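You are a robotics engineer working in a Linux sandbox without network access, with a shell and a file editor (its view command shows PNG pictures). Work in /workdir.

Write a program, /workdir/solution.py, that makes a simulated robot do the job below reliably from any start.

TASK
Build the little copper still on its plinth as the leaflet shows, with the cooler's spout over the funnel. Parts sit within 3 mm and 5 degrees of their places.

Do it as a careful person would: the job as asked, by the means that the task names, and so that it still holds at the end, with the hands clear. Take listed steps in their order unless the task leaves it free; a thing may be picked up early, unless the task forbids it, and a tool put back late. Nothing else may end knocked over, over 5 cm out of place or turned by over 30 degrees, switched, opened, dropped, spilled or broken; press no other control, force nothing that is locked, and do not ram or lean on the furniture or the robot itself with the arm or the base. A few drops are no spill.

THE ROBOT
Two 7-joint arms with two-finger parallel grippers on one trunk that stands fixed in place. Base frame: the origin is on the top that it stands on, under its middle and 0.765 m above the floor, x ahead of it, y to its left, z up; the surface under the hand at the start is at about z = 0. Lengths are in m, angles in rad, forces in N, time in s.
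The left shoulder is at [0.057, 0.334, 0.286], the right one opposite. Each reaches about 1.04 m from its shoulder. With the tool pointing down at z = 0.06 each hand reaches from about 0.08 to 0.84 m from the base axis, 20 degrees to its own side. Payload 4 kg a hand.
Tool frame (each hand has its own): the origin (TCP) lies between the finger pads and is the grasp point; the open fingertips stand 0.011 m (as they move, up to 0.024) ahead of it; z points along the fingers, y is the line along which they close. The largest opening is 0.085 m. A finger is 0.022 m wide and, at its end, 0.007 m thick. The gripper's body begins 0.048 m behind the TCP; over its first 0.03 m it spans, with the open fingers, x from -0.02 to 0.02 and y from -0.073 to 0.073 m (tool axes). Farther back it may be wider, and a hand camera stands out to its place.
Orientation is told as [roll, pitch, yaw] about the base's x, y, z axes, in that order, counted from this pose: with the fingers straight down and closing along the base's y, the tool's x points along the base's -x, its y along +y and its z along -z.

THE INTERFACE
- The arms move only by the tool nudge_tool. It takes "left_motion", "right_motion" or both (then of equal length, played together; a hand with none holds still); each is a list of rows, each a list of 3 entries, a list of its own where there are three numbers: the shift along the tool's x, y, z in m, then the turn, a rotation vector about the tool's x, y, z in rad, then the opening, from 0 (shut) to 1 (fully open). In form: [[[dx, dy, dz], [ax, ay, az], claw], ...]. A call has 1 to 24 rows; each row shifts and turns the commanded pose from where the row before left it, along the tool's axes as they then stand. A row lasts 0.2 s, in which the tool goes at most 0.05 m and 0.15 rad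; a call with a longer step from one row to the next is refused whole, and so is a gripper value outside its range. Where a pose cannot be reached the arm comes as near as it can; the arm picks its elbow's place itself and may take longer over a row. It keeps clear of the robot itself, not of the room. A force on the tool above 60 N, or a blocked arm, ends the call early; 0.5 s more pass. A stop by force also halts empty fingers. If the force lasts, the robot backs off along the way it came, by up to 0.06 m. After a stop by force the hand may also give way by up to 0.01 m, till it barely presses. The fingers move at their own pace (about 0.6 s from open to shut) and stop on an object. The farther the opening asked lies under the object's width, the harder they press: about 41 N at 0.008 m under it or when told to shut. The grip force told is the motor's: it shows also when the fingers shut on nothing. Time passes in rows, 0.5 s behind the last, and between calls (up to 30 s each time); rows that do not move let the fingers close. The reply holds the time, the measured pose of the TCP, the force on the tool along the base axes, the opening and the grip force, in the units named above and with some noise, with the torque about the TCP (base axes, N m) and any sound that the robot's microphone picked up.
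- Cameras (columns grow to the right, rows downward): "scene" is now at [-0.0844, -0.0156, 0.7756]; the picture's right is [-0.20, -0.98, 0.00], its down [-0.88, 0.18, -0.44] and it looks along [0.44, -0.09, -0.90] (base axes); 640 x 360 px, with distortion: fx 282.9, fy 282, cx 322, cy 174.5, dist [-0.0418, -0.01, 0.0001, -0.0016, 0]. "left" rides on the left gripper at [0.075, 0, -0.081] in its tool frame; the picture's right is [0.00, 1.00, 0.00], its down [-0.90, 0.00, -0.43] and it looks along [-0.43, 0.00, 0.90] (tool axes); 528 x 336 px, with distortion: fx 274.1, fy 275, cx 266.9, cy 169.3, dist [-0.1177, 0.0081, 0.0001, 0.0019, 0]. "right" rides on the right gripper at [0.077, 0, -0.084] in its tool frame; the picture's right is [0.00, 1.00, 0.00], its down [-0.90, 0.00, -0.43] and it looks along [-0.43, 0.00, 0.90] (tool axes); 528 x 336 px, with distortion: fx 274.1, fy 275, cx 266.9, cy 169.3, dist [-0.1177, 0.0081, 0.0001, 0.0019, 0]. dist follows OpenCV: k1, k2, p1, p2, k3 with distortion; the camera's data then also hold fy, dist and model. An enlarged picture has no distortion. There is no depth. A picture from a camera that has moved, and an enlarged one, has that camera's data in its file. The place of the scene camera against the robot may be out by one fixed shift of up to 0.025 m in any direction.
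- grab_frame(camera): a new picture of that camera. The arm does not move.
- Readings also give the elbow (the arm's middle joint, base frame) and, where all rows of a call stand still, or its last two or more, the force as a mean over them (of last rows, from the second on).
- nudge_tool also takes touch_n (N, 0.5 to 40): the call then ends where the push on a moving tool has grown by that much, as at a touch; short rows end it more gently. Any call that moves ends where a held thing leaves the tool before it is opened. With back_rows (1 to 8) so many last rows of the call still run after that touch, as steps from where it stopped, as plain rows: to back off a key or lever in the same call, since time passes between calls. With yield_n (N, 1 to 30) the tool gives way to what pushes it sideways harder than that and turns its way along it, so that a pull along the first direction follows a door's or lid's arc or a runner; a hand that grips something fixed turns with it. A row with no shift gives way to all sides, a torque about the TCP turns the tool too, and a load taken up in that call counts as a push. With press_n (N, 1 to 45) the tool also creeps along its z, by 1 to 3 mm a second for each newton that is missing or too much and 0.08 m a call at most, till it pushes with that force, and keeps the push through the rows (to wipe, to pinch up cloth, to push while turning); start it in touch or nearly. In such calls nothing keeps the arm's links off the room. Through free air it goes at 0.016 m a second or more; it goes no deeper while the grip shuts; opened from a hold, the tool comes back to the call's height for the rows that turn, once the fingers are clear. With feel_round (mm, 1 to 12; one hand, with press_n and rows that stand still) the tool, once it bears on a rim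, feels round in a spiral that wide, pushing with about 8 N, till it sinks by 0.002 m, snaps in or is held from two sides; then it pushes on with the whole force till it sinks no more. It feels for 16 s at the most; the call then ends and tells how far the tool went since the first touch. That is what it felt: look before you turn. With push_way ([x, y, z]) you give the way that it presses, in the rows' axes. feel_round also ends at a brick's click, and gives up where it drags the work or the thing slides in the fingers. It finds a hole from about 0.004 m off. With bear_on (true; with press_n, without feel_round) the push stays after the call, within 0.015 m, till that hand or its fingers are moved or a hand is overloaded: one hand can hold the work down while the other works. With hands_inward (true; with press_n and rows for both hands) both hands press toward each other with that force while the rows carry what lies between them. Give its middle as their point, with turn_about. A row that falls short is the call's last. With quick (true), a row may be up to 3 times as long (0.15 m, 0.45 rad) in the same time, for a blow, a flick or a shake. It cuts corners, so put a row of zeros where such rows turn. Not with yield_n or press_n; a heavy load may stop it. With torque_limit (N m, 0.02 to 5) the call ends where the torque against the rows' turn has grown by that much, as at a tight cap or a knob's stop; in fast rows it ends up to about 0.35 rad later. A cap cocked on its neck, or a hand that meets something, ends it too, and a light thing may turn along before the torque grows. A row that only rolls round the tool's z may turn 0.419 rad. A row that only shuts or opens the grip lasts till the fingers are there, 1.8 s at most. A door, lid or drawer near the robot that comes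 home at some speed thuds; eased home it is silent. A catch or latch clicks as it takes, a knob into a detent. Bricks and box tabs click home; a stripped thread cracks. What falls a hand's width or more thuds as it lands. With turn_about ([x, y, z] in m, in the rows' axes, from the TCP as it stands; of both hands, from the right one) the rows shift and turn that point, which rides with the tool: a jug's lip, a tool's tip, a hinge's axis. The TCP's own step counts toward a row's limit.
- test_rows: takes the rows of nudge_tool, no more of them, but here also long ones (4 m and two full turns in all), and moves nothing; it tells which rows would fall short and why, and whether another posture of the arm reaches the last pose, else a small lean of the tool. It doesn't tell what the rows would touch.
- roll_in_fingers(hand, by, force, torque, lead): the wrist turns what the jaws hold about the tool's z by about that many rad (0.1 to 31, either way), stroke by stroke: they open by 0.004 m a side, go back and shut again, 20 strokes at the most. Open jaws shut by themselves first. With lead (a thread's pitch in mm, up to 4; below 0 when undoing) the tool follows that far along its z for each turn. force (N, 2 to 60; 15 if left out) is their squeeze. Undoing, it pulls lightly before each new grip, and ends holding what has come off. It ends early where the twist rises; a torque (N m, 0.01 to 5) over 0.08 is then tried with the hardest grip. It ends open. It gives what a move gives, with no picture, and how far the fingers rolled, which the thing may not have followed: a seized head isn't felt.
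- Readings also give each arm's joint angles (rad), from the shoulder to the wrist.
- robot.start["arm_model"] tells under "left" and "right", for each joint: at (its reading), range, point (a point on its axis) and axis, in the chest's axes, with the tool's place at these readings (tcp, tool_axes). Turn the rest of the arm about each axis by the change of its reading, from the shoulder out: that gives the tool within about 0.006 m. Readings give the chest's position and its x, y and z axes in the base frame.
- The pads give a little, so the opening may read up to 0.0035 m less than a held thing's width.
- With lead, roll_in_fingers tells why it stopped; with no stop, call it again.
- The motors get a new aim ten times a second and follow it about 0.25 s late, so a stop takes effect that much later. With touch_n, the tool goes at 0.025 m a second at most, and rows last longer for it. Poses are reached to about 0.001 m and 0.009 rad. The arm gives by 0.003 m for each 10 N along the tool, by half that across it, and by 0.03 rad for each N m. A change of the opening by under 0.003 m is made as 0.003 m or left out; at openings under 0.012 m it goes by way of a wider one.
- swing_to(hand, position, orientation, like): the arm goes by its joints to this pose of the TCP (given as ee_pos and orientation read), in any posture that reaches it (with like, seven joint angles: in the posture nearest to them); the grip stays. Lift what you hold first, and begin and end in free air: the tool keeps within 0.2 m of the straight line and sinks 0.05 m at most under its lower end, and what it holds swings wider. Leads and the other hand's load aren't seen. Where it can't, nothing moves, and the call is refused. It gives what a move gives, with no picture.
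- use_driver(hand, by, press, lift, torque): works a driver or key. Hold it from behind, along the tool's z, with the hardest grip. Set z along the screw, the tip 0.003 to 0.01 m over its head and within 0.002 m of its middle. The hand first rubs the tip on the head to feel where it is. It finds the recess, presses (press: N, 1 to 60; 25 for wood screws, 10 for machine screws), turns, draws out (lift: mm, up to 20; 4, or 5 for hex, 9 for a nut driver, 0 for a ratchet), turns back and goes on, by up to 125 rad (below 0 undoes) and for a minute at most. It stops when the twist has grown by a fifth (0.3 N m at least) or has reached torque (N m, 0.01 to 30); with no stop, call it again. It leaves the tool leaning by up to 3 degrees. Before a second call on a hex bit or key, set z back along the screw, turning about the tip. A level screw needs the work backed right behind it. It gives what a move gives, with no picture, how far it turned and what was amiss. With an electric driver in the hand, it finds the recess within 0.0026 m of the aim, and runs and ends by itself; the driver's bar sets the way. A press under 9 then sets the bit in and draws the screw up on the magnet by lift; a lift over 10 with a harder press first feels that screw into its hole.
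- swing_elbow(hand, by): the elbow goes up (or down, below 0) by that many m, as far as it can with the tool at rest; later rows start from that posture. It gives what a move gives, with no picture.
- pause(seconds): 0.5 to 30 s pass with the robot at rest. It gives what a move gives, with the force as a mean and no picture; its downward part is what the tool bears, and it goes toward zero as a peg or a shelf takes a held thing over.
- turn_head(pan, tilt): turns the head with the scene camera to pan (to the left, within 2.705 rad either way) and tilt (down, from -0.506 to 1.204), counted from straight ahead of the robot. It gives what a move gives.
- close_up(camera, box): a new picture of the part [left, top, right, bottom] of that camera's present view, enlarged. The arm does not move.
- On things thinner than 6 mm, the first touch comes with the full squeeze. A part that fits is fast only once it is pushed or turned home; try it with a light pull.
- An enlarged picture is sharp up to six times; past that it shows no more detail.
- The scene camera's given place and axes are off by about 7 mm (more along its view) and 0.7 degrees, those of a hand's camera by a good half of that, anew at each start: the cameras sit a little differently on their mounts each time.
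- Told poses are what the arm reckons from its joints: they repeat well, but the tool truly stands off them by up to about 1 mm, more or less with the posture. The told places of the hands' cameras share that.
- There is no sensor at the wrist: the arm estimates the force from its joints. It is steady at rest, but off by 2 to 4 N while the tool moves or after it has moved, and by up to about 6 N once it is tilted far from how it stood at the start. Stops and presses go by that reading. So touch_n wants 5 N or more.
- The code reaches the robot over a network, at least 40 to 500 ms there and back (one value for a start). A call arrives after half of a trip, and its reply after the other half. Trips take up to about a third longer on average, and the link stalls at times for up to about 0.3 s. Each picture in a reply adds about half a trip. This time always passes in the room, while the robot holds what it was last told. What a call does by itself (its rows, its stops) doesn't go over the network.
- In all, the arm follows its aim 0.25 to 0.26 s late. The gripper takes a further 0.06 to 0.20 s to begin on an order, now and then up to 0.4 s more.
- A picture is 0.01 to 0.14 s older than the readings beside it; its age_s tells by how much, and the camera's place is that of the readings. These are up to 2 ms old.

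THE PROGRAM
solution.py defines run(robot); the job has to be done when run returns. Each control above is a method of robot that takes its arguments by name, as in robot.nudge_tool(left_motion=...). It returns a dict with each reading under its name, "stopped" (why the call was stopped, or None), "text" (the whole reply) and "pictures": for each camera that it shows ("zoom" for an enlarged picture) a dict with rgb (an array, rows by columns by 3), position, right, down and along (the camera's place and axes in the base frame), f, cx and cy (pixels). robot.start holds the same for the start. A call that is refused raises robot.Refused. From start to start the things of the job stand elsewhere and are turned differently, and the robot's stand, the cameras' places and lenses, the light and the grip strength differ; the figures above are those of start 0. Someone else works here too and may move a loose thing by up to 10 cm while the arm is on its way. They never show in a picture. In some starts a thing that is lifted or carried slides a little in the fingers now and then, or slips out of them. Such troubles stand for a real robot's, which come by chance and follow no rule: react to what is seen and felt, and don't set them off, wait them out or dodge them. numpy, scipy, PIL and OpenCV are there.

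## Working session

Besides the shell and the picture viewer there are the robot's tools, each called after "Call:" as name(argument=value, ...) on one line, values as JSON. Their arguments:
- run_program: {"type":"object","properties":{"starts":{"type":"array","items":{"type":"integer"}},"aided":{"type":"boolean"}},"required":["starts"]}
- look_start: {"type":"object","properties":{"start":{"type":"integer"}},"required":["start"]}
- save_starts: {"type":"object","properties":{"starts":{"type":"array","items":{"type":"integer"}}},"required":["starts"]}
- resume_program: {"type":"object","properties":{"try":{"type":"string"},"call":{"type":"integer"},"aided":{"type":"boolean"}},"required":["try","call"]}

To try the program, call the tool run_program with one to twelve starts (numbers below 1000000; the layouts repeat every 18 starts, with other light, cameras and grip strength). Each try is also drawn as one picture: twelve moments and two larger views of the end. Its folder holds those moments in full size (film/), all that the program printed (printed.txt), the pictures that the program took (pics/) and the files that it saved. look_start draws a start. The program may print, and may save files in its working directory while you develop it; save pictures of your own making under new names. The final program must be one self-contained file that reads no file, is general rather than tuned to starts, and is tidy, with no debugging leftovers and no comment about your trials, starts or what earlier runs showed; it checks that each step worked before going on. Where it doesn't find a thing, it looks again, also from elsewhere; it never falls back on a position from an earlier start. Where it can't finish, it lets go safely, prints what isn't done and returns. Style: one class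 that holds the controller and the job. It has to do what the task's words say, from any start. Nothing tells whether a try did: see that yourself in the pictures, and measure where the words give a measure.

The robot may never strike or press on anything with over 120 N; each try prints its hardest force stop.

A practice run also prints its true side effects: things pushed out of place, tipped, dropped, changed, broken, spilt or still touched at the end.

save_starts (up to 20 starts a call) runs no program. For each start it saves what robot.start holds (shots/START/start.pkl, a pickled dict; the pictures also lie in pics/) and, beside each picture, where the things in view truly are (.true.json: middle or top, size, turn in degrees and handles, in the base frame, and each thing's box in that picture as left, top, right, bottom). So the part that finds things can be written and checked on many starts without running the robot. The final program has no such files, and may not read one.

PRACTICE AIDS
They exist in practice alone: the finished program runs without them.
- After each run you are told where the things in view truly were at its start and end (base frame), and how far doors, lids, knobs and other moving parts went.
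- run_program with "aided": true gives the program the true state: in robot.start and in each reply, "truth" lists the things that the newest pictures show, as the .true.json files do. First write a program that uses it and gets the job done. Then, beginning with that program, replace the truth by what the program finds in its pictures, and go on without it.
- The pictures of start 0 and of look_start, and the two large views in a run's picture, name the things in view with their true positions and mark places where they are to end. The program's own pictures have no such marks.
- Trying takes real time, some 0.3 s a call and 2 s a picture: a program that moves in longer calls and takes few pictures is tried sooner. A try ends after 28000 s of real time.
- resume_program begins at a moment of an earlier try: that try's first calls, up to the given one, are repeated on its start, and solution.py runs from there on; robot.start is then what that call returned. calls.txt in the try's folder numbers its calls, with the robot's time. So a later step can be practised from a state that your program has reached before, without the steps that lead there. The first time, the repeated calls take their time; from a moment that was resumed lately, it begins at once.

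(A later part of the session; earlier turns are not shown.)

Call:
run_program(starts=[0], aided=true)

```text
start 0: the program ran to its end; ended at 163 s after 92 calls; force stops 0; side effects: none; picture: runs/007_start0/film.png
truly, at the start (base frame, m): copper still plinth middle [0.284, 0.018, 0.015], turned -90.0 degrees; spirit lamp middle [0.205, 0.21, 0.019], turned -91.0 degrees; wick holder middle [0.178, 0.275, 0.023], turned -150.0 degrees; still stove middle [0.197, 0.354, 0.035], turned -48.0 degrees; still boiler middle [0.428, 0.383, 0.046], turned -51.0 degrees; still seal ring middle [0.298, 0.357, 0.013], turned -91.0 degrees; still column middle [0.296, 0.223, 0.031], turned 93.0 degrees; lavender basket middle [0.369, 0.21, 0.034], turned 48.0 degrees; still head middle [0.353, -0.252, 0.038], turned -97.0 degrees; lavender water flask middle [0.167, -0.247, 0.033], turned 78.0 degrees; tiny enamel funnel middle [0.306, -0.161, 0.015], turned 137.0 degrees; cooler pedestal middle [0.194, -0.347, 0.048], turned -91.0 degrees; little cooler tub middle [0.314, -0.354, 0.042], turned -76.0 degrees; cooling coil middle [0.254, -0.258, 0.045], turned 172.0 degrees; swan neck pipe middle [0.414, -0.279, 0.051], turned -91.0 degrees; still thermometer middle [0.46, 0.282, 0.012], turned -93.0 degrees
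truly, at the end (base frame, m): copper still plinth middle [0.284, 0.018, 0.015], turned -90.0 degrees; spirit lamp middle [0.205, 0.21, 0.019], turned -91.0 degrees; wick holder middle [0.178, 0.275, 0.023], turned -150.0 degrees; still stove middle [0.197, 0.354, 0.035], turned -48.0 degrees; still boiler middle [0.428, 0.383, 0.046], turned -51.0 degrees; still seal ring middle [0.298, 0.357, 0.013], turned -91.0 degrees; still column middle [0.296, 0.223, 0.031], turned 93.0 degrees; lavender basket middle [0.369, 0.21, 0.034], turned 48.0 degrees; still head middle [0.353, -0.252, 0.038], turned -97.0 degrees; lavender water flask middle [0.167, -0.247, 0.033], turned 78.0 degrees; tiny enamel funnel middle [0.306, -0.161, 0.015], turned 137.0 degrees; cooler pedestal middle [0.194, -0.347, 0.048], turned -91.0 degrees; little cooler tub middle [0.314, -0.354, 0.042], turned -76.0 degrees; cooling coil middle [0.254, -0.258, 0.045], turned 172.0 degrees; swan neck pipe middle [0.414, -0.279, 0.051], turned -91.0 degrees; still thermometer middle [0.46, 0.282, 0.012], turned -93.0 degrees
] [-0.0034  0.0018  0.0008] dq [-0.1022  0.1662 -0.2618 -0.0232  0.2676  0.0835 -0.2333] room 0.73
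right 11 87.9 err [-0.7196 -0.3871  0.3035] [ 0.0004 -0.0068 -0.0037] dq [ 0.0946 -0.0361  0.1855 -0.0177 -0.0912 -0.0521  0.0922] room 0.44
right 11 91.7 err [ 1.164  -0.178  -0.4243] [-0.0015  0.0026  0.004 ] dq [ 0.353  -0.1524  0.5662 -0.0134 -0.3684 -0.1401  0.376 ] room 0.50
right 10 95.3 err [-0.8889 -0.0945  0.5006] [ 0.0051 -0.0004  0.    ] dq [ 0.5843 -0.1868  0.905  -0.0058 -0.4061 -0.2366  0.4109] room 0.40
right 15 99.8 err [0.5 0.  0.2] [-0.002   0.003   0.0004] dq [ 0.86   -0.2331  1.2565 -0.0027 -0.4339 -0.1038  0.4788] room 0.53
right 11 104.2 err [ 0.4  0.5 -0.7] [-0.002  -0.      0.0016] dq [ 2.0748 -0.5923  2.4562  0.0057 -0.2838 -0.0871  0.4936] room 0.46
right 12 108.7 err [-0.3 -0.7  1.1] [0.     0.     0.0016] dq [ 1.0576 -0.5258  1.5746 -0.0148 -0.4203 -0.0873  0.6806] room 0.48
right 14 113.8 err [-0.1  0.   0. ] [-0.003  -0.002  -0.0002] dq [ 1.8135 -0.5757  2.2391 -0.0003 -0.3249 -0.0889  0.5556] room 0.48
right 14 118.8 err [ 0.2  0.2 -0.3] [ 0.005 -0.    -0.002] dq [ 1.1986 -0.4294  1.631  -0.0078 -0.3914 -0.0988  0.572 ] room 0.46
right 7 122.3 err [ 0.4 -0.5 -0.2] [-0.003  0.003 -0.002] dq [ 0.9542 -0.2814  1.344  -0.0033 -0.4078 -0.1053  0.493 ] room 0.47
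right 10 126.5 err [-0.1  0.4  0.3] [ 0.     -0.      0.0001] dq [ 1.454  -0.356   1.8701  0.0028 -0.4099 -0.1022  0.5438] room 0.31
right 12 131.0 err [ 0.8  0.7 -0.3] [-0.002   0.     -0.0002] dq [ 1.7273 -0.4235  2.15    0.0047 -0.3209 -0.0811  0.4774] room 0.42
left 1 132.2 err [-0.1 -0.3  0.5] [-0.     0.001 -0.   ] dq [ 1.5204 -0.3526  1.9567  0.0034 -0.3545 -0.0826  0.484 ] room 0.42
    [-0.6 -0.2  0.6]
    [-0.6 -0.2  0.6]
    [-0.6 -0.2  0.6]
left 1 138.4 err [ 0.5  0.7 -0.5] [0. 0. 0.] dq [ 1.5146 -0.3533  1.9519  0.0056 -0.358  -0.0847  0.4858] room 0.42
    [ 0.4  0.6 -0.4]
    [ 0.4  0.6 -0.5]
    [ 0.4  0.6 -0.5]
left 1 144.7 err [0.3 0.2 0.8] [0. 0. 0.] dq [ 1.5172 -0.3526  1.9549  0.0058 -0.355  -0.0846  0.4848] room 0.42
    [0.3 0.1 0.7]
    [0.3 0.1 0.7]
    [0.3 0.2 0.7]
left 1 151.0 err [0.5 0.3 0. ] [0. 0. 0.] dq [ 1.5148 -0.3532  1.9519  0.006  -0.358  -0.085   0.4854] room 0.42
    [ 0.5  0.3 -0. ]
    [ 0.5  0.3 -0. ]
    [ 0.5  0.3 -0. ]
left 1 157.3 err [-0.5 -0.6 -0.4] [-0.    -0.     0.001] dq [ 1.4962 -0.3541  1.9291  0.0065 -0.374  -0.0895  0.5045] room 0.44
    [-0.5 -0.7 -0.4]
    [-0.5 -0.7 -0.4]
    [-0.5 -0.7 -0.4]
real 132.58341073989868
```

```bash
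cd /workdir; head -22 runs/007_start0/printed.txt
```

```text
left 14 3.5 err [-0.6 -0.2  0.8] [0.002  0.     0.0032] dq [ 0.5593 -0.4242  1.0765 -0.0208 -0.3863 -0.0805  0.5829] room 0.32
swing 7.0 [ 0.0981  0.0236  0.1058 -0.0262  0.0355 -0.0017  0.0017]
right 14 10.8 err [-0.2 -0.2 -0.2] [ 0.003   0.002  -0.0002] dq [ 1.2863 -0.4104  1.7395 -0.0061 -0.3439 -0.0805  0.5111] room 0.42
swing 16.0 [ 0.0871  0.0206  0.1008 -0.0252  0.0325 -0.0047  0.0107]
left 15 19.9 err [-1.6  0.7  0.4] [-0.0031 -0.0056 -0.0055] dq [ 0.0589  0.0363  0.0503 -0.0269  0.0351  0.0056 -0.0095] room 0.42
left 8 23.0 err [-0.4924  0.2007 -0.4851] [0.0042 0.0033 0.0056] dq [-0.0722  0.2102 -0.2625 -0.0276  0.237   0.1594 -0.2161] room 0.54
left 11 26.8 err [ 0.609  -0.275   0.5805] [-0.0022 -0.0038 -0.0024] dq [-0.0929  0.1662 -0.2426 -0.026   0.2537  0.0811 -0.233 ] room 0.71
left 11 30.5 err [ 0.1743 -0.2137  0.2039] [ 0.002  -0.0021 -0.002 ] dq [ 0.1134 -0.0465  0.2132 -0.0191 -0.1001 -0.0593  0.11  ] room 0.48
left 11 34.2 err [-0.5329  0.2021  0.3205] [-0.0007  0.0027  0.004 ] dq [ 0.3936 -0.1721  0.6165 -0.0133 -0.3786 -0.1448  0.4092] room 0.53
left 10 37.8 err [ 0.8932  0.1372 -0.1348] [-0.0051  0.0018 -0.0048] dq [ 0.6233 -0.2092  0.9355 -0.0067 -0.3804 -0.24    0.4172] room 0.39
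left 14 42.1 err [-2.   0.7  0.6] [0.005  0.     0.0056] dq [ 0.8589 -0.2362  1.2534 -0.0026 -0.4294 -0.1071  0.4777] room 0.54
left 11 46.5 err [0.6 0.2 0. ] [-0.002   0.004  -0.0036] dq [ 2.0559 -0.5857  2.4375  0.0049 -0.2841 -0.0874  0.494 ] room 0.46
left 12 51.0 err [ 0.2 -0.1 -0.2] [-0.     -0.002  -0.0016] dq [ 1.0418 -0.5238  1.5588 -0.0152 -0.4232 -0.0895  0.6809] room 0.48
left 14 56.1 err [-0.4  0.2  0.1] [0.002  0.     0.0022] dq [ 1.8038 -0.5755  2.2348  0.0004 -0.3269 -0.09    0.5594] room 0.48
left 14 61.1 err [ 0.5 -0.2  0.5] [-0.     0.005  0.002] dq [ 1.1789 -0.426   1.6114 -0.0084 -0.388  -0.0959  0.5695] room 0.46
left 7 64.6 err [-0.1  0.2  0.4] [-0.002 -0.005  0.002] dq [ 0.9629 -0.2875  1.3525 -0.0035 -0.4099 -0.1073  0.4956] room 0.47
left 10 68.8 err [0.7 0.  0.4] [ 0.0038 -0.0018 -0.0041] dq [ 1.4492 -0.358   1.864   0.0052 -0.4092 -0.105   0.5416] room 0.31
left 12 73.4 err [-0.2 -0.3  0.1] [-0.003   0.002   0.0012] dq [ 1.726  -0.4233  2.149   0.0044 -0.3215 -0.0814  0.4776] room 0.42
right 15 77.4 err [-0.  -0.5 -0.1] [-0.0039  0.0007 -0.0005] dq [ 0.0534  0.047   0.0342 -0.0263  0.0448  0.0076 -0.0187] room 0.42
right 8 80.5 err [-0.3937  0.4647  0.0894] [ 0.0071  0.0018 -0.0016] dq [-0.0909  0.2102 -0.2968 -0.0294  0.2555  0.1675 -0.2196] room 0.55
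right 11 84.2 err [0.8736 0.2306 0.4249] [-0.0034  0.0018  0.0008] dq [-0.1022  0.1662 -0.2618 -0.0232  0.2676  0.0835 -0.2333] room 0.73
right 11 87.9 err [-0.7196 -0.3871  0.3035] [ 0.0004 -0.0068 -0.0037] dq [ 0.0946 -0.0361  0.1855 -0.0177 -0.0912 -0.0521  0.0922] room 0.44
```

```bash
cd /workdir && ls -la . dev runs && cat dev/p0_head.py dev/p1_bodies.py
```

```text
.:
total 52
drwxr-xr-x  7 agent agent  4096 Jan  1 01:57 .
drwxr-xr-x 22 root  root   4096 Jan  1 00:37 ..
drwxr-xr-x  2 agent agent  4096 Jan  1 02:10 dev
drwxr-xr-x  2 agent agent  4096 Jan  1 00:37 pics
drwxr-xr-x  8 agent agent  4096 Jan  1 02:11 runs
drwxr-xr-x 20 agent agent  4096 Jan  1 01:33 shots
-rw-r--r--  1 agent agent 19347 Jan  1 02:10 solution.py
drwxr-xr-x  3 agent agent  4096 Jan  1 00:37 start0

dev:
total 88
drwxr-xr-x 2 agent agent 4096 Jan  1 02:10 .
drwxr-xr-x 7 agent agent 4096 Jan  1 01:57 ..
-rw-r--r-- 1 agent agent 3752 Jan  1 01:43 base.py
-rw-r--r-- 1 agent agent  899 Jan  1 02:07 core.py
-rw-r--r-- 1 agent agent  884 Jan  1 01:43 e1.py
-rw-r--r-- 1 agent agent 3657 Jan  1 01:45 e2.py
-rw-r--r-- 1 agent agent 3157 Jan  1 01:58 e3.py
-rw-r--r-- 1 agent agent 3180 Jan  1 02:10 e4.py
-rw-r--r-- 1 agent agent 2431 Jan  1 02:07 fitprof.py
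-rw-r--r-- 1 agent agent  776 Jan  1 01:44 mont.py
-rw-r--r-- 1 agent agent 2947 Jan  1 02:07 optprof.py
-rw-r--r-- 1 agent agent 1325 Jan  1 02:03 ortho.py
-rw-r--r-- 1 agent agent 2502 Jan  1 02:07 p0_head.py
-rw-r--r-- 1 agent agent 7665 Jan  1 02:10 p1_bodies.py
-rw-r--r-- 1 agent agent 7053 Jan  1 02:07 p2_fit.py
-rw-r--r-- 1 agent agent 4338 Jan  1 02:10 p3_kit.py
-rw-r--r-- 1 agent agent 6000 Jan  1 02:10 p5_arm.py
-rw-r--r-- 1 agent agent 1473 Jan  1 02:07 prof.py

runs:
total 32
drwxr-xr-x 8 agent agent 4096 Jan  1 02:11 .
drwxr-xr-x 7 agent agent 4096 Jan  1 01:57 ..
drwxr-xr-x 3 agent agent 4096 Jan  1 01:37 002_start5
drwxr-xr-x 4 agent agent 4096 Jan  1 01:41 003_start0
drwxr-xr-x 4 agent agent 4096 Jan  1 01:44 004_start14
drwxr-xr-x 4 agent agent 4096 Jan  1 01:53 005_start10
drwxr-xr-x 4 agent agent 4096 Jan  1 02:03 006_start1
drwxr-xr-x 4 agent agent 4096 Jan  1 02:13 007_start0
"""Builds the little copper still on its plinth, in the order of its leaflet.

Every thing is described by a model of its shape. The hand cameras find it by
fitting the model's visible edges to their pictures; the same models serve to
plan grips and paths that touch nothing else. Lengths in the tables are in mm,
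all others in m. A pose is a 4 x 4 matrix in the robot's base frame.
"""
from types import SimpleNamespace as Record

import cv2
import numpy as np
from scipy import ndimage
from scipy.interpolate import CubicSpline
from scipy.spatial import cKDTree
from scipy.spatial.transform import Rotation

MM = 0.001
DEG = np.pi / 180
UP = np.array([0.0, 0.0, 1.0])


# ---------------------------------------------------------------- geometry

def unit(v):
    return v / np.maximum(np.linalg.norm(v, axis=-1, keepdims=True), 1e-12)


def pose_of(position=(0, 0, 0), turn=(0, 0, 0)):
    """The pose with this position, turned by a rotation vector."""
    pose = np.eye(4)
    pose[:3, :3] = Rotation.from_rotvec(np.array(turn, float)).as_matrix()
    pose[:3, 3] = position
    return pose


def spun(angle):
    return pose_of(turn=UP * angle)


def shifted(pose, by):
    out = pose.copy()
    out[..., :3, 3] += by
    return out


def to_world(pose, points):
    """Points of a pose's frame in the frame above it; poses may be stacked."""
    points = np.asarray(points)
    if pose.ndim == 2:
        return points @ pose[:3, :3].T + pose[:3, 3]
    return points @ np.swapaxes(pose[:, :3, :3], 1, 2) + pose[:, None, :3, 3]


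def to_local(pose, points):
    return (points - pose[:3, 3]) @ pose[:3, :3]


def twisted(pose, twist, pivot):
    """The pose shifted by twist[:3] and turned by twist[3:] about a point."""
    return pose_of(pivot + twist[:3], twist[3:]) @ shifted(pose, -pivot)


def turn_between(a, b):
    """The rotation vector that takes pose a's axes to pose b's."""
    return Rotation.from_matrix(b[:3, :3] @ a[:3, :3].T).as_rotvec()


def angle_between(u, v):
    return np.arccos(np.clip(np.sum(unit(u) * unit(v), axis=-1), -1, 1))


def heading(pose):
    return np.arctan2(pose[1, 0], pose[0, 0])


def wrapped(angle):
    return (angle + np.pi) % (2 * np.pi) - np.pi


def resampled(line, step):
    """Evenly spaced points along a polyline."""
    run = np.r_[0, np.cumsum(np.linalg.norm(np.diff(line, axis=0), axis=1))]
    at = np.linspace(0, run[-1], max(2, int(np.ceil(run[-1] / step)) + 1))
    return np.stack([np.interp(at, run, c) for c in line.T], axis=1)


# ------------------------------------------------------------------ bodies
# A body gives its signed distance from points, the edges that it shows to an
# eye (points with tangents), and points on its surface.

EDGE_STEP = 1.5 * MM
CREASE = 39 * DEG


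def table_distance(table, low, cell, points):
    """Looks distances up in a grid, and extends it beyond its border."""
    at = (points - low) / cell
    inside = np.clip(at, 0, np.array(table.shape) - 1)
    near = table[tuple(np.moveaxis((inside + 0.5).astype(np.intp), -1, 0))]
    at -= inside
    beyond = np.einsum("...i,...i", at, at) * cell ** 2
    return np.where(beyond > 0, np.sqrt(near ** 2 + beyond), near)


def lathe(outline, at=(0, 0, 0), marks=()):
    """A turned body. The outline (radius, height) runs outward along the
    bottom, up the outside and back; marks are corners where the colour changes."""
    corner, at = np.array(outline, float) * MM, np.array(at, float) * MM
    side = np.roll(corner, -1, axis=0) - corner
    after = unit(np.c_[side[:, 1], -side[:, 0]])
    before = np.roll(after, 1, axis=0)
    bend = np.arctan2(before[:, 0] * after[:, 1] - before[:, 1] * after[:, 0],
                      np.sum(before * after, axis=1))
    sharp = np.abs(bend) > CREASE
    sharp[list(marks)] = True

    counts = np.ceil(2 * np.pi * corner[:, 0] / EDGE_STEP).astype(int)
    ring = np.repeat(np.arange(len(corner)), counts)
    angle = np.concatenate([np.arange(n) * 2 * np.pi / max(n, 1) for n in counts])
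    radial = np.c_[np.cos(angle), np.sin(angle), 0 * angle]
    circles = radial * corner[ring, :1] + UP * corner[ring, 1:]

    counts = np.round(np.linalg.norm(side, axis=1) / EDGE_STEP).astype(int) * (after[:, 0] > 0.05)
    wall = np.repeat(np.arange(len(corner)), counts)
    share = np.concatenate([(np.arange(n) + 0.5) / max(n, 1) for n in counts])
    flank = corner[wall] + side[wall] * share[:, None]

    cell, low = 0.25 * MM, np.array([0, corner[:, 1].min() - 0.04])
    size = np.ceil((corner.max(axis=0) + 0.04 - low) / cell).astype(int)
    solid = np.zeros(size, np.uint8)
    cv2.fillPoly(solid, [np.round((corner - low)[:, ::-1] / cell).astype(np.int32)], 1)
    table = cell * np.where(solid, 1 - ndimage.distance_transform_edt(solid),
                            ndimage.distance_transform_edt(1 - solid))

    def distance(points):
        p = points - at
        return table_distance(table, low, cell, np.stack([np.hypot(p[..., 0], p[..., 1]), p[..., 2]], -1))

    def edges(eye):
        eye = eye - at
        sight = np.c_[radial @ eye - corner[ring, 0], eye[2] - corner[ring, 1]]
        faces = [np.sum(sight * n[ring], axis=1) > 0 for n in (before, after)]
        shown = np.where(bend[ring] > 0, (faces[0] != faces[1]) | (sharp[ring] & faces[0]),
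                         sharp[ring] & faces[0] & faces[1])
        points, tangents = [circles[shown]], [np.cross(UP, radial[shown])]
        n = after[wall]
        graze = (n[:, 0] * flank[:, 0] - n[:, 1] * (eye[2] - flank[:, 1])) / (n[:, 0] * np.hypot(*eye[:2]) + 1e-9)
        shown = np.abs(graze) < 1
        for sign in (-1, 1):
            a = np.arctan2(eye[1], eye[0]) + sign * np.arccos(graze[shown])
            out = np.c_[np.cos(a), np.sin(a), 0 * a]
            points.append(out * flank[shown, :1] + UP * flank[shown, 1:])
            tangents.append(UP * n[shown, :1] - out * n[shown, 1:])
        return np.vstack(points) + at, np.vstack(tangents)

    line = np.vstack([corner, resampled(corner, 5 * MM)])
    skin = [[r * np.cos(a), r * np.sin(a), z] for r, z in line
            for a in np.linspace(0, 2 * np.pi, 4 * int(1 + r / (3.5 * MM)), endpoint=False)]
    return Record(distance=distance, edges=edges, skin=np.array(skin) + at)


def tube(course, radius):
    """A round tube along a smooth course."""
    course, radius = np.array(course, float) * MM, radius * MM
    run = np.r_[0, np.cumsum(np.linalg.norm(np.diff(course, axis=0), axis=1))]
    curve = CubicSpline(run, course)
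    at = np.arange(0, run[-1], EDGE_STEP)
    centre, along = curve(at), unit(curve(at, 1))

    cell, low = 1.0 * MM, centre.min(axis=0) - 0.018
    size = np.ceil((centre.max(axis=0) + 0.018 - low) / cell).astype(int)
    grid = low + cell * np.moveaxis(np.indices(size), 0, -1)
    table = cKDTree(centre).query(grid)[0] - radius + 0.3 * cell

    def edges(eye):
        sight = unit(eye - centre)
        shown = np.abs(np.sum(sight * along, axis=1)) < 0.9
        across = radius * unit(np.cross(along, sight))[shown]
        return np.vstack([centre[shown] + across, centre[shown] - across]), np.vstack([along[shown]] * 2)

    a = unit(np.cross(along, [0.1, 1.0, 0.1]))
    b = np.cross(along, a)
    skin = np.vstack([(centre + radius * way)[::4] for way in (a, -a, b, -b)])
    return Record(distance=lambda points: table_distance(table, low, cell, points), edges=edges, skin=skin)


def block(low, high, step=4, shows_edges=True):
    """A box; it shows the edges of its top, and its skin has this spacing."""
    low, high = np.array(low, float) * MM, np.array(high, float) * MM
    (x0, y0, _), (x1, y1, z) = low, high
    corner = np.array([[x0, y0, z], [x1, y0, z], [x1, y1, z], [x0, y1, z], [x0, y0, z]])
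    sides = [resampled(corner[i:i + 2], step * MM)[1:-1] for i in range(4)] if shows_edges else [np.zeros((0, 3))]
    points = np.vstack(sides)
    tangents = np.vstack([np.zeros_like(s) + unit(corner[i + 1] - corner[i]) for i, s in enumerate(sides)])

    def distance(p):
        out = np.maximum(low - p, p - high)
        far = np.maximum(out, 0)
        return np.sqrt(np.einsum("...i,...i", far, far)) + np.minimum(out.max(axis=-1), 0)

    ticks = [np.linspace(a, b, 2 + int((b - a) / (step * MM))) for a, b in zip(low, high)]
    grid = np.stack(np.meshgrid(*ticks), -1).reshape(-1, 3)
    return Record(distance=distance, edges=lambda eye: (points, tangents), skin=grid[distance(grid) > -1e-6])


def shape_of(*bodies, **traits):
    """Bodies joined into the shape of one thing."""
    skin = np.vstack([b.skin for b in bodies])
    centre = (skin.min(axis=0) + skin.max(axis=0)) / 2
    traits = {"round": len(bodies) == 1, "templates": {}, **traits}
    return Record(bodies=bodies, skin=skin, centre=centre, height=skin[:, 2].max(),
                  reach=np.linalg.norm(skin - centre, axis=1).max(), **traits)


def distance_to(shape, pose, points):
    local = to_local(pose, points)
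    return np.min([body.distance(local) for body in shape.bodies], axis=0)


def hidden_by(shape, pose, points, eye, step, depth):
    """Which points the shape hides from the eye, by more than this depth."""
    sight = unit(eye - points)
    offset = to_world(pose, shape.centre) - points
    ahead = np.sum(offset * sight, axis=1)
    half = np.sqrt(np.maximum(shape.reach ** 2 - np.sum(offset ** 2, axis=1) + ahead ** 2, 0))
    first, last = np.maximum(ahead - half, step), np.minimum(ahead + half, np.linalg.norm(eye - points, axis=1))
    near = np.flatnonzero(last > first)
    hidden = np.zeros(len(points), bool)
    if len(near):
        count = int((last - first)[near].max() / step) + 2
        way = np.linspace(first[near], last[near], count, axis=1)
        probes = points[near, None] + way[..., None] * sight[near, None]
        hidden[near] = distance_to(shape, pose, probes).min(axis=1) < -depth
    return hidden


def visible_edges(shape, eye):
    """The edge points and tangents that an eye in the shape's frame sees."""
    points, tangents = (np.vstack(x) for x in zip(*[body.edges(eye) for body in shape.bodies]))
    shown = ~hidden_by(shape, np.eye(4), points, eye, 1.0 * MM, 0.2 * MM)
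    return points[shown], tangents[shown]
```

```bash
cd /workdir && cat dev/p2_fit.py dev/p3_kit.py
```

```text
# ------------------------------------------------------------ model fitting
# A view is a picture with its camera's pose (x right, y down, z along), the
# products of its colour gradients, and the things that may hide others in it.

EDGE_CONTRAST = 0.012


def view_of(picture, camera, **more):
    rgb = cv2.GaussianBlur(picture["rgb"].astype(np.float32), (0, 0), 0.7)
    gx, gy = (cv2.Scharr(rgb, cv2.CV_32F, *way) / 32 for way in ((1, 0), (0, 1)))
    light = cv2.GaussianBlur(rgb.mean(axis=2), (0, 0), 5) + 40
    tensor = np.dstack([(a * b).mean(axis=2) for a, b in ((gx, gx), (gx, gy), (gy, gy))]) / light[..., None] ** 2
    more = {"blockers": [], "response": None, **more}
    return Record(rgb=picture["rgb"], tensor=tensor, camera=camera, f=picture["f"],
                  middle=np.array([picture["cx"], picture["cy"]]), size=np.array(rgb.shape[1::-1]), **more)


def project(view, points):
    """Pixels and depths of points in a view."""
    p = to_local(view.camera, points)
    depth = np.maximum(p[..., 2], 1e-3)
    return view.f * p[..., :2] / depth[..., None] + view.middle, depth


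def in_frame(view, pixels, border=3):
    return np.all((pixels > border) & (pixels < view.size - 1 - border), axis=-1)


def expected_edges(view, shape, pose, others=()):
    """The shape's edge points that the view should show, with their tangents."""
    eye = view.camera[:3, 3]
    pixel, depth = project(view, to_world(pose, shape.centre))
    if depth < 0.03 or not in_frame(view, pixel, -view.f * shape.reach / depth):
        return np.zeros((0, 3)), np.zeros((0, 3))
    points, tangents = visible_edges(shape, to_local(pose, eye))
    points, tangents = to_world(pose, points), tangents @ pose[:3, :3].T
    shown = in_frame(view, project(view, points)[0])
    for other, where, depth in [*view.blockers, *((s, p, 0.4 * MM) for s, p in others)]:
        shown[shown] = ~hidden_by(other, where, points[shown], eye, 2.5 * MM, depth)
    return points[shown], tangents[shown]


def edge_evidence(view, points, tangents, reach):
    """Searches the picture across each expected edge, this far either way.

    Gives the offsets (m) and strengths (0 to 1) of the edges met, how a shift
    of the point moves it across its edge, and the size of a pixel there."""
    pixels, depth = project(view, points)
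    along = unit(project(view, points + 1e-4 * tangents)[0] - pixels)
    across = np.c_[-along[:, 1], along[:, 0]]
    scale = depth / view.f
    half = int(reach / np.median(scale)) + 4
    ticks = np.arange(-half, half + 1)
    where = (pixels[:, None] + ticks[:, None] * across[:, None]).astype(np.float32)
    xx, xy, yy = np.moveaxis(cv2.remap(view.tensor, where, None, cv2.INTER_CUBIC), -1, 0)
    nx, ny = across[:, :1], across[:, 1:]
    square = np.maximum(xx * nx * nx + 2 * xy * nx * ny + yy * ny * ny, 0)
    slope = np.sqrt(square)
    left, right = np.roll(slope, 1, axis=1), np.roll(slope, -1, axis=1)
    peak = (slope > left) & (slope >= right) & (square > 0.8 * (xx + yy))
    peak[:, [0, -1]] = False
    sharp = slope - ndimage.grey_opening(slope, size=(1, 9))
    strength = peak * sharp ** 2 / (sharp ** 2 + EDGE_CONTRAST ** 2)
    offset = (ticks + peak * 0.5 * (right - left) / np.maximum(2 * slope - left - right, 1e-9)) * scale[:, None]
    best = np.argsort(-strength, axis=1)[:, :6]
    slant = -np.sum(across * (pixels - view.middle), axis=1) / view.f
    normal = np.c_[across, slant] @ view.camera[:3, :3].T
    return np.take_along_axis(offset, best, 1), np.take_along_axis(strength, best, 1), normal, scale


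def gather_evidence(views, shape, pose, others, reach):
    """The edge evidence of all views, or None if they show too little of the shape."""
    found = []
    for index, view in enumerate(views):
        points, tangents = expected_edges(view, shape, pose, others)
        if len(points) > 5:
            found.append((*edge_evidence(view, points, tangents, reach), points, np.full(len(points), index)))
    if not found:
        return None
    offset, strength, normal, scale, points, index = (np.concatenate(x) for x in zip(*found))
    pivot = to_world(pose, shape.centre)
    return Record(offset=offset, strength=strength, normal=normal, scale=scale, points=points, index=index,
                  pivot=pivot, lever=np.c_[normal, np.cross(points - pivot, normal)])


def nearest_edges(evidence, moved, tolerance):
    """For each point, the offset and the weight of the edge that suits it best."""
    spread = np.maximum(tolerance, 0.7 * evidence.scale)[:, None]
    weight = evidence.strength * np.exp(-0.5 * ((evidence.offset - moved[:, None]) / spread) ** 2)
    best = weight.argmax(axis=1)[:, None]
    return np.take_along_axis(evidence.offset, best, 1)[:, 0], weight.max(axis=1)


def search_twist(evidence, spread, reach):
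    """The twist that lays most of the expected edges on real ones, by sampling."""
    rng = np.random.default_rng(0)
    use = rng.permutation(len(evidence.scale))[:500]
    ticks = np.linspace(-reach, reach, 81)
    gap = ticks[:, None] - evidence.offset[use, None]
    lever, rows = evidence.lever[use] * 40 / reach, np.arange(len(use)) * 81
    best = np.zeros((1, 6))
    for shrink in (1.0, 0.5, 0.25, 0.12):
        tolerance = np.maximum(0.2 * reach * shrink, 0.7 * evidence.scale[use])[:, None, None]
        field = (evidence.strength[use, None] * np.exp(-0.5 * (gap / tolerance) ** 2)).max(axis=2)
        field[:, [0, -1]] = 0
        tries = np.vstack([best, rng.choice(best, 800) + rng.normal(size=(800, 6)) * spread * shrink])
        cells = np.clip(tries @ lever.T + 40.5, 0, 80).astype(np.intp)
        best = tries[np.argsort(-field.ravel()[cells + rows].sum(axis=1))[:12]]
    return best[0]


def fit_pose(views, shape, pose, shift, turn, others=(), rounds=2):
    """Fits a pose that is good to about this shift (m) and turn (rad) to the views.

    The result's support is the share of the expected edges that was found."""
    spread = np.r_[np.ones(3) * shift, np.ones(3) * turn]
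    pose = pose.copy()
    for step in range(rounds + 2):
        searching = step < rounds
        scope = spread * 0.4 ** step
        reach = max(2.0 * (scope[:3].max() + 0.5 * scope[3:].max() * shape.reach), 1.2 * MM) if searching else 1.2 * MM
        evidence = gather_evidence(views, shape, pose, others, reach)
        if evidence is None:
            return Record(pose=pose, support=0.0, count=0)
        twist = search_twist(evidence, scope, reach) if searching else np.zeros(6)
        for tolerance in (0.4 * MM, 0.3 * MM, 0.2 * MM, 0.2 * MM):
            offset, weight = nearest_edges(evidence, evidence.lever @ twist, tolerance)
            weighted = evidence.lever.T * weight / np.maximum(evidence.scale, 0.2 * MM) ** 2
            twist = np.linalg.solve(weighted @ evidence.lever + np.diag(1 / spread ** 2), weighted @ offset)
        pose = twisted(pose, twist, evidence.pivot)
    weight = nearest_edges(evidence, evidence.lever @ twist, 0.3 * MM)[1]
    return Record(pose=pose, support=weight.mean(), count=len(weight))


# ----------------------------------------------------------------- the kit
# A part's frame has its origin under its middle and z up, as it stands in the
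# still. grips lists the cylinders (foot, top, radius) that the pads may hold.

def turned_part(outline, grips, marks=()):
    return shape_of(lathe(outline, marks=marks), grips=grips)


def coil_shape():
    angle = np.linspace(0, 10 * np.pi, 81)
    helix = np.c_[22 * np.cos(angle), 22 * np.sin(angle), 3 + 8.75 * angle / (2 * np.pi)]
    socket = lathe([(0, 50), (3.8, 50), (9.6, 60), (9.6, 74), (7.7, 74), (5.7, 71), (5.7, 60), (0, 60)])
    return shape_of(socket, tube([*helix, (19, 9, 48.5), (9, 4.5, 50.5), (0, 0, 52)], 2.9), grips=[(60, 74, 9.6)])


def tub_shape():
    body = lathe([(0, 0), (20, 0), (21.5, 2), (21.5, 7), (29, 7), (29, 67), (26.5, 67), (26.2, 65.5), (26.2, 10), (0, 10)])
    spout = tube([(0, -y, z) for y, z in ((29, 17.5), (40, 17.2), (48, 16), (54, 13.5), (57.5, 9), (58, 2.8))], 2.8)
    return shape_of(body, spout, grips=[(30, 67, 29)])


def pipe_shape():
    low_end = lathe([(0, 0), (3.8, 0), (5, 2), (5, 11), (8.5, 11), (8.5, 18), (5.8, 18), (5.8, 22), (0, 22)], at=(70, 0, 0))
    high_end = lathe([(0, 52), (3.8, 52), (5, 54), (5, 63), (8.5, 63), (8.5, 68.5), (8, 68.5), (8, 86), (5.2, 86),
                      (3.6, 83.5), (3.6, 72), (0, 72)], at=(-70, 0, 0))
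    bow = tube([(x, 0, z) for x, z in ((69.5, 23), (66.5, 33), (62, 41), (50, 53), (30, 66.3), (10, 74.3),
                                       (-10, 78), (-27, 79), (-45, 77), (-62, 72.5))], 5.6)
    return shape_of(low_end, high_end, bow, grips=[])


def ring(inner, outer, at):
    return lathe([(inner, 0), (outer, 0), (outer, 5.5), (outer - 1, 7), (inner + 1.2, 7), (inner, 5.5)], at=at)


def bush(inner, outer, height, x, y):
    return lathe([(inner, 0), (outer, 0), (outer, height), (inner + 1.5, height), (inner, height - 2)], at=(x, y, 8))


SHAPES = {
    "lamp": turned_part([(0, 0), (18.5, 0), (20, 2), (20, 18), (16, 22), (9, 22), (7.5, 19.7), (7.5, 11.5), (0, 11.5)],
                        [(7, 18, 20)]),
    "flask": turned_part([(0, 0), (16.5, 0), (18, 2), (18, 30), (9.5, 37.5), (9.5, 50), (7.5, 50), (5.5, 47), (5.5, 37.5),
                          (0, 37.5)], [(12, 30, 18), (38, 50, 9.5)]),
    "wick": turned_part([(0, 0), (5.5, 0), (7, 2), (7, 10), (12, 10), (12, 19), (3, 21), (3, 28), (2, 29), (0, 29)],
                        [(10, 19, 12)]),
    "funnel": turned_part([(0, 0), (4, 0), (5, 2), (5, 12), (9, 12), (16, 20), (16, 29), (14.7, 29), (14.7, 21), (0, 14)],
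                          [(20, 29, 16)]),
    "stove": turned_part([(26.5, 0), (29, 0), (29, 53), (26.5, 53), (25.5, 51.5), (25.5, 1.5)], [(20, 53, 29)]),
    "pedestal": turned_part([(0, 0), (16.5, 0), (18, 2), (18, 12), (11, 17), (11, 60), (26, 68), (26, 73), (26, 80), (23, 80),
                             (22, 78.5), (22, 72.5), (0, 72.5)], [(68, 80, 26), (20, 58, 11)], marks=[7]),
    "boiler": turned_part([(0, 0), (23.5, 0), (25, 2), (25, 7), (33, 7), (41.5, 17), (45, 27), (45.6, 30), (45, 33), (42, 44),
                           (36.5, 50), (29, 57.5), (23, 57.5), (23, 73), (21.6, 75), (19.7, 75), (19.7, 55), (30, 45),
                           (0, 45)], [(58, 73, 23)]),
    "tub": tub_shape(),
    "seal": turned_part([(24.5, 0), (28, 0), (28, 9), (24.5, 9), (23.5, 7.5), (23.5, 1.5)], [(0, 9, 28)]),
    "coil": coil_shape(),
    "column": turned_part([(24.5, 0), (27, 0), (27, 46), (24.5, 46), (23.5, 44.5), (23.5, 1.5)], [(16, 46, 27)]),
    "basket": turned_part([(0, 0), (21, 0), (22.5, 2.3), (22.5, 24.8), (21, 24.8), (21, 24.4), (6, 24.4), (6, 49), (4, 51),
                           (0, 51)], [(36, 49, 6)]),
    "head": turned_part([(19.3, 0), (21.7, 0), (23, 2), (23, 7), (26, 7), (29, 12), (29, 21), (28.5, 25), (23, 33.5),
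                         (14.5, 40.5), (9.6, 46), (9.6, 59), (7.7, 59), (5.7, 56), (5.7, 45), (25, 24), (19.3, 7)],
                        [(46, 59, 9.6)], marks=[10]),
    "pipe": pipe_shape(),
    "thermometer": turned_part([(0, 0), (2, 0), (3, 2), (3, 13), (12, 13), (13, 14), (13, 23), (0, 23)], [(14, 23, 13)]),
    "plinth": shape_of(ring(20.5, 25, (-70, 18, 22)), ring(18.5, 22.5, (70, 18, 22)), ring(18.5, 22.5, (70, -40, 22)),
                       block((-130, -70, 0), (130, 70, 22), shows_edges=False)),
}
```

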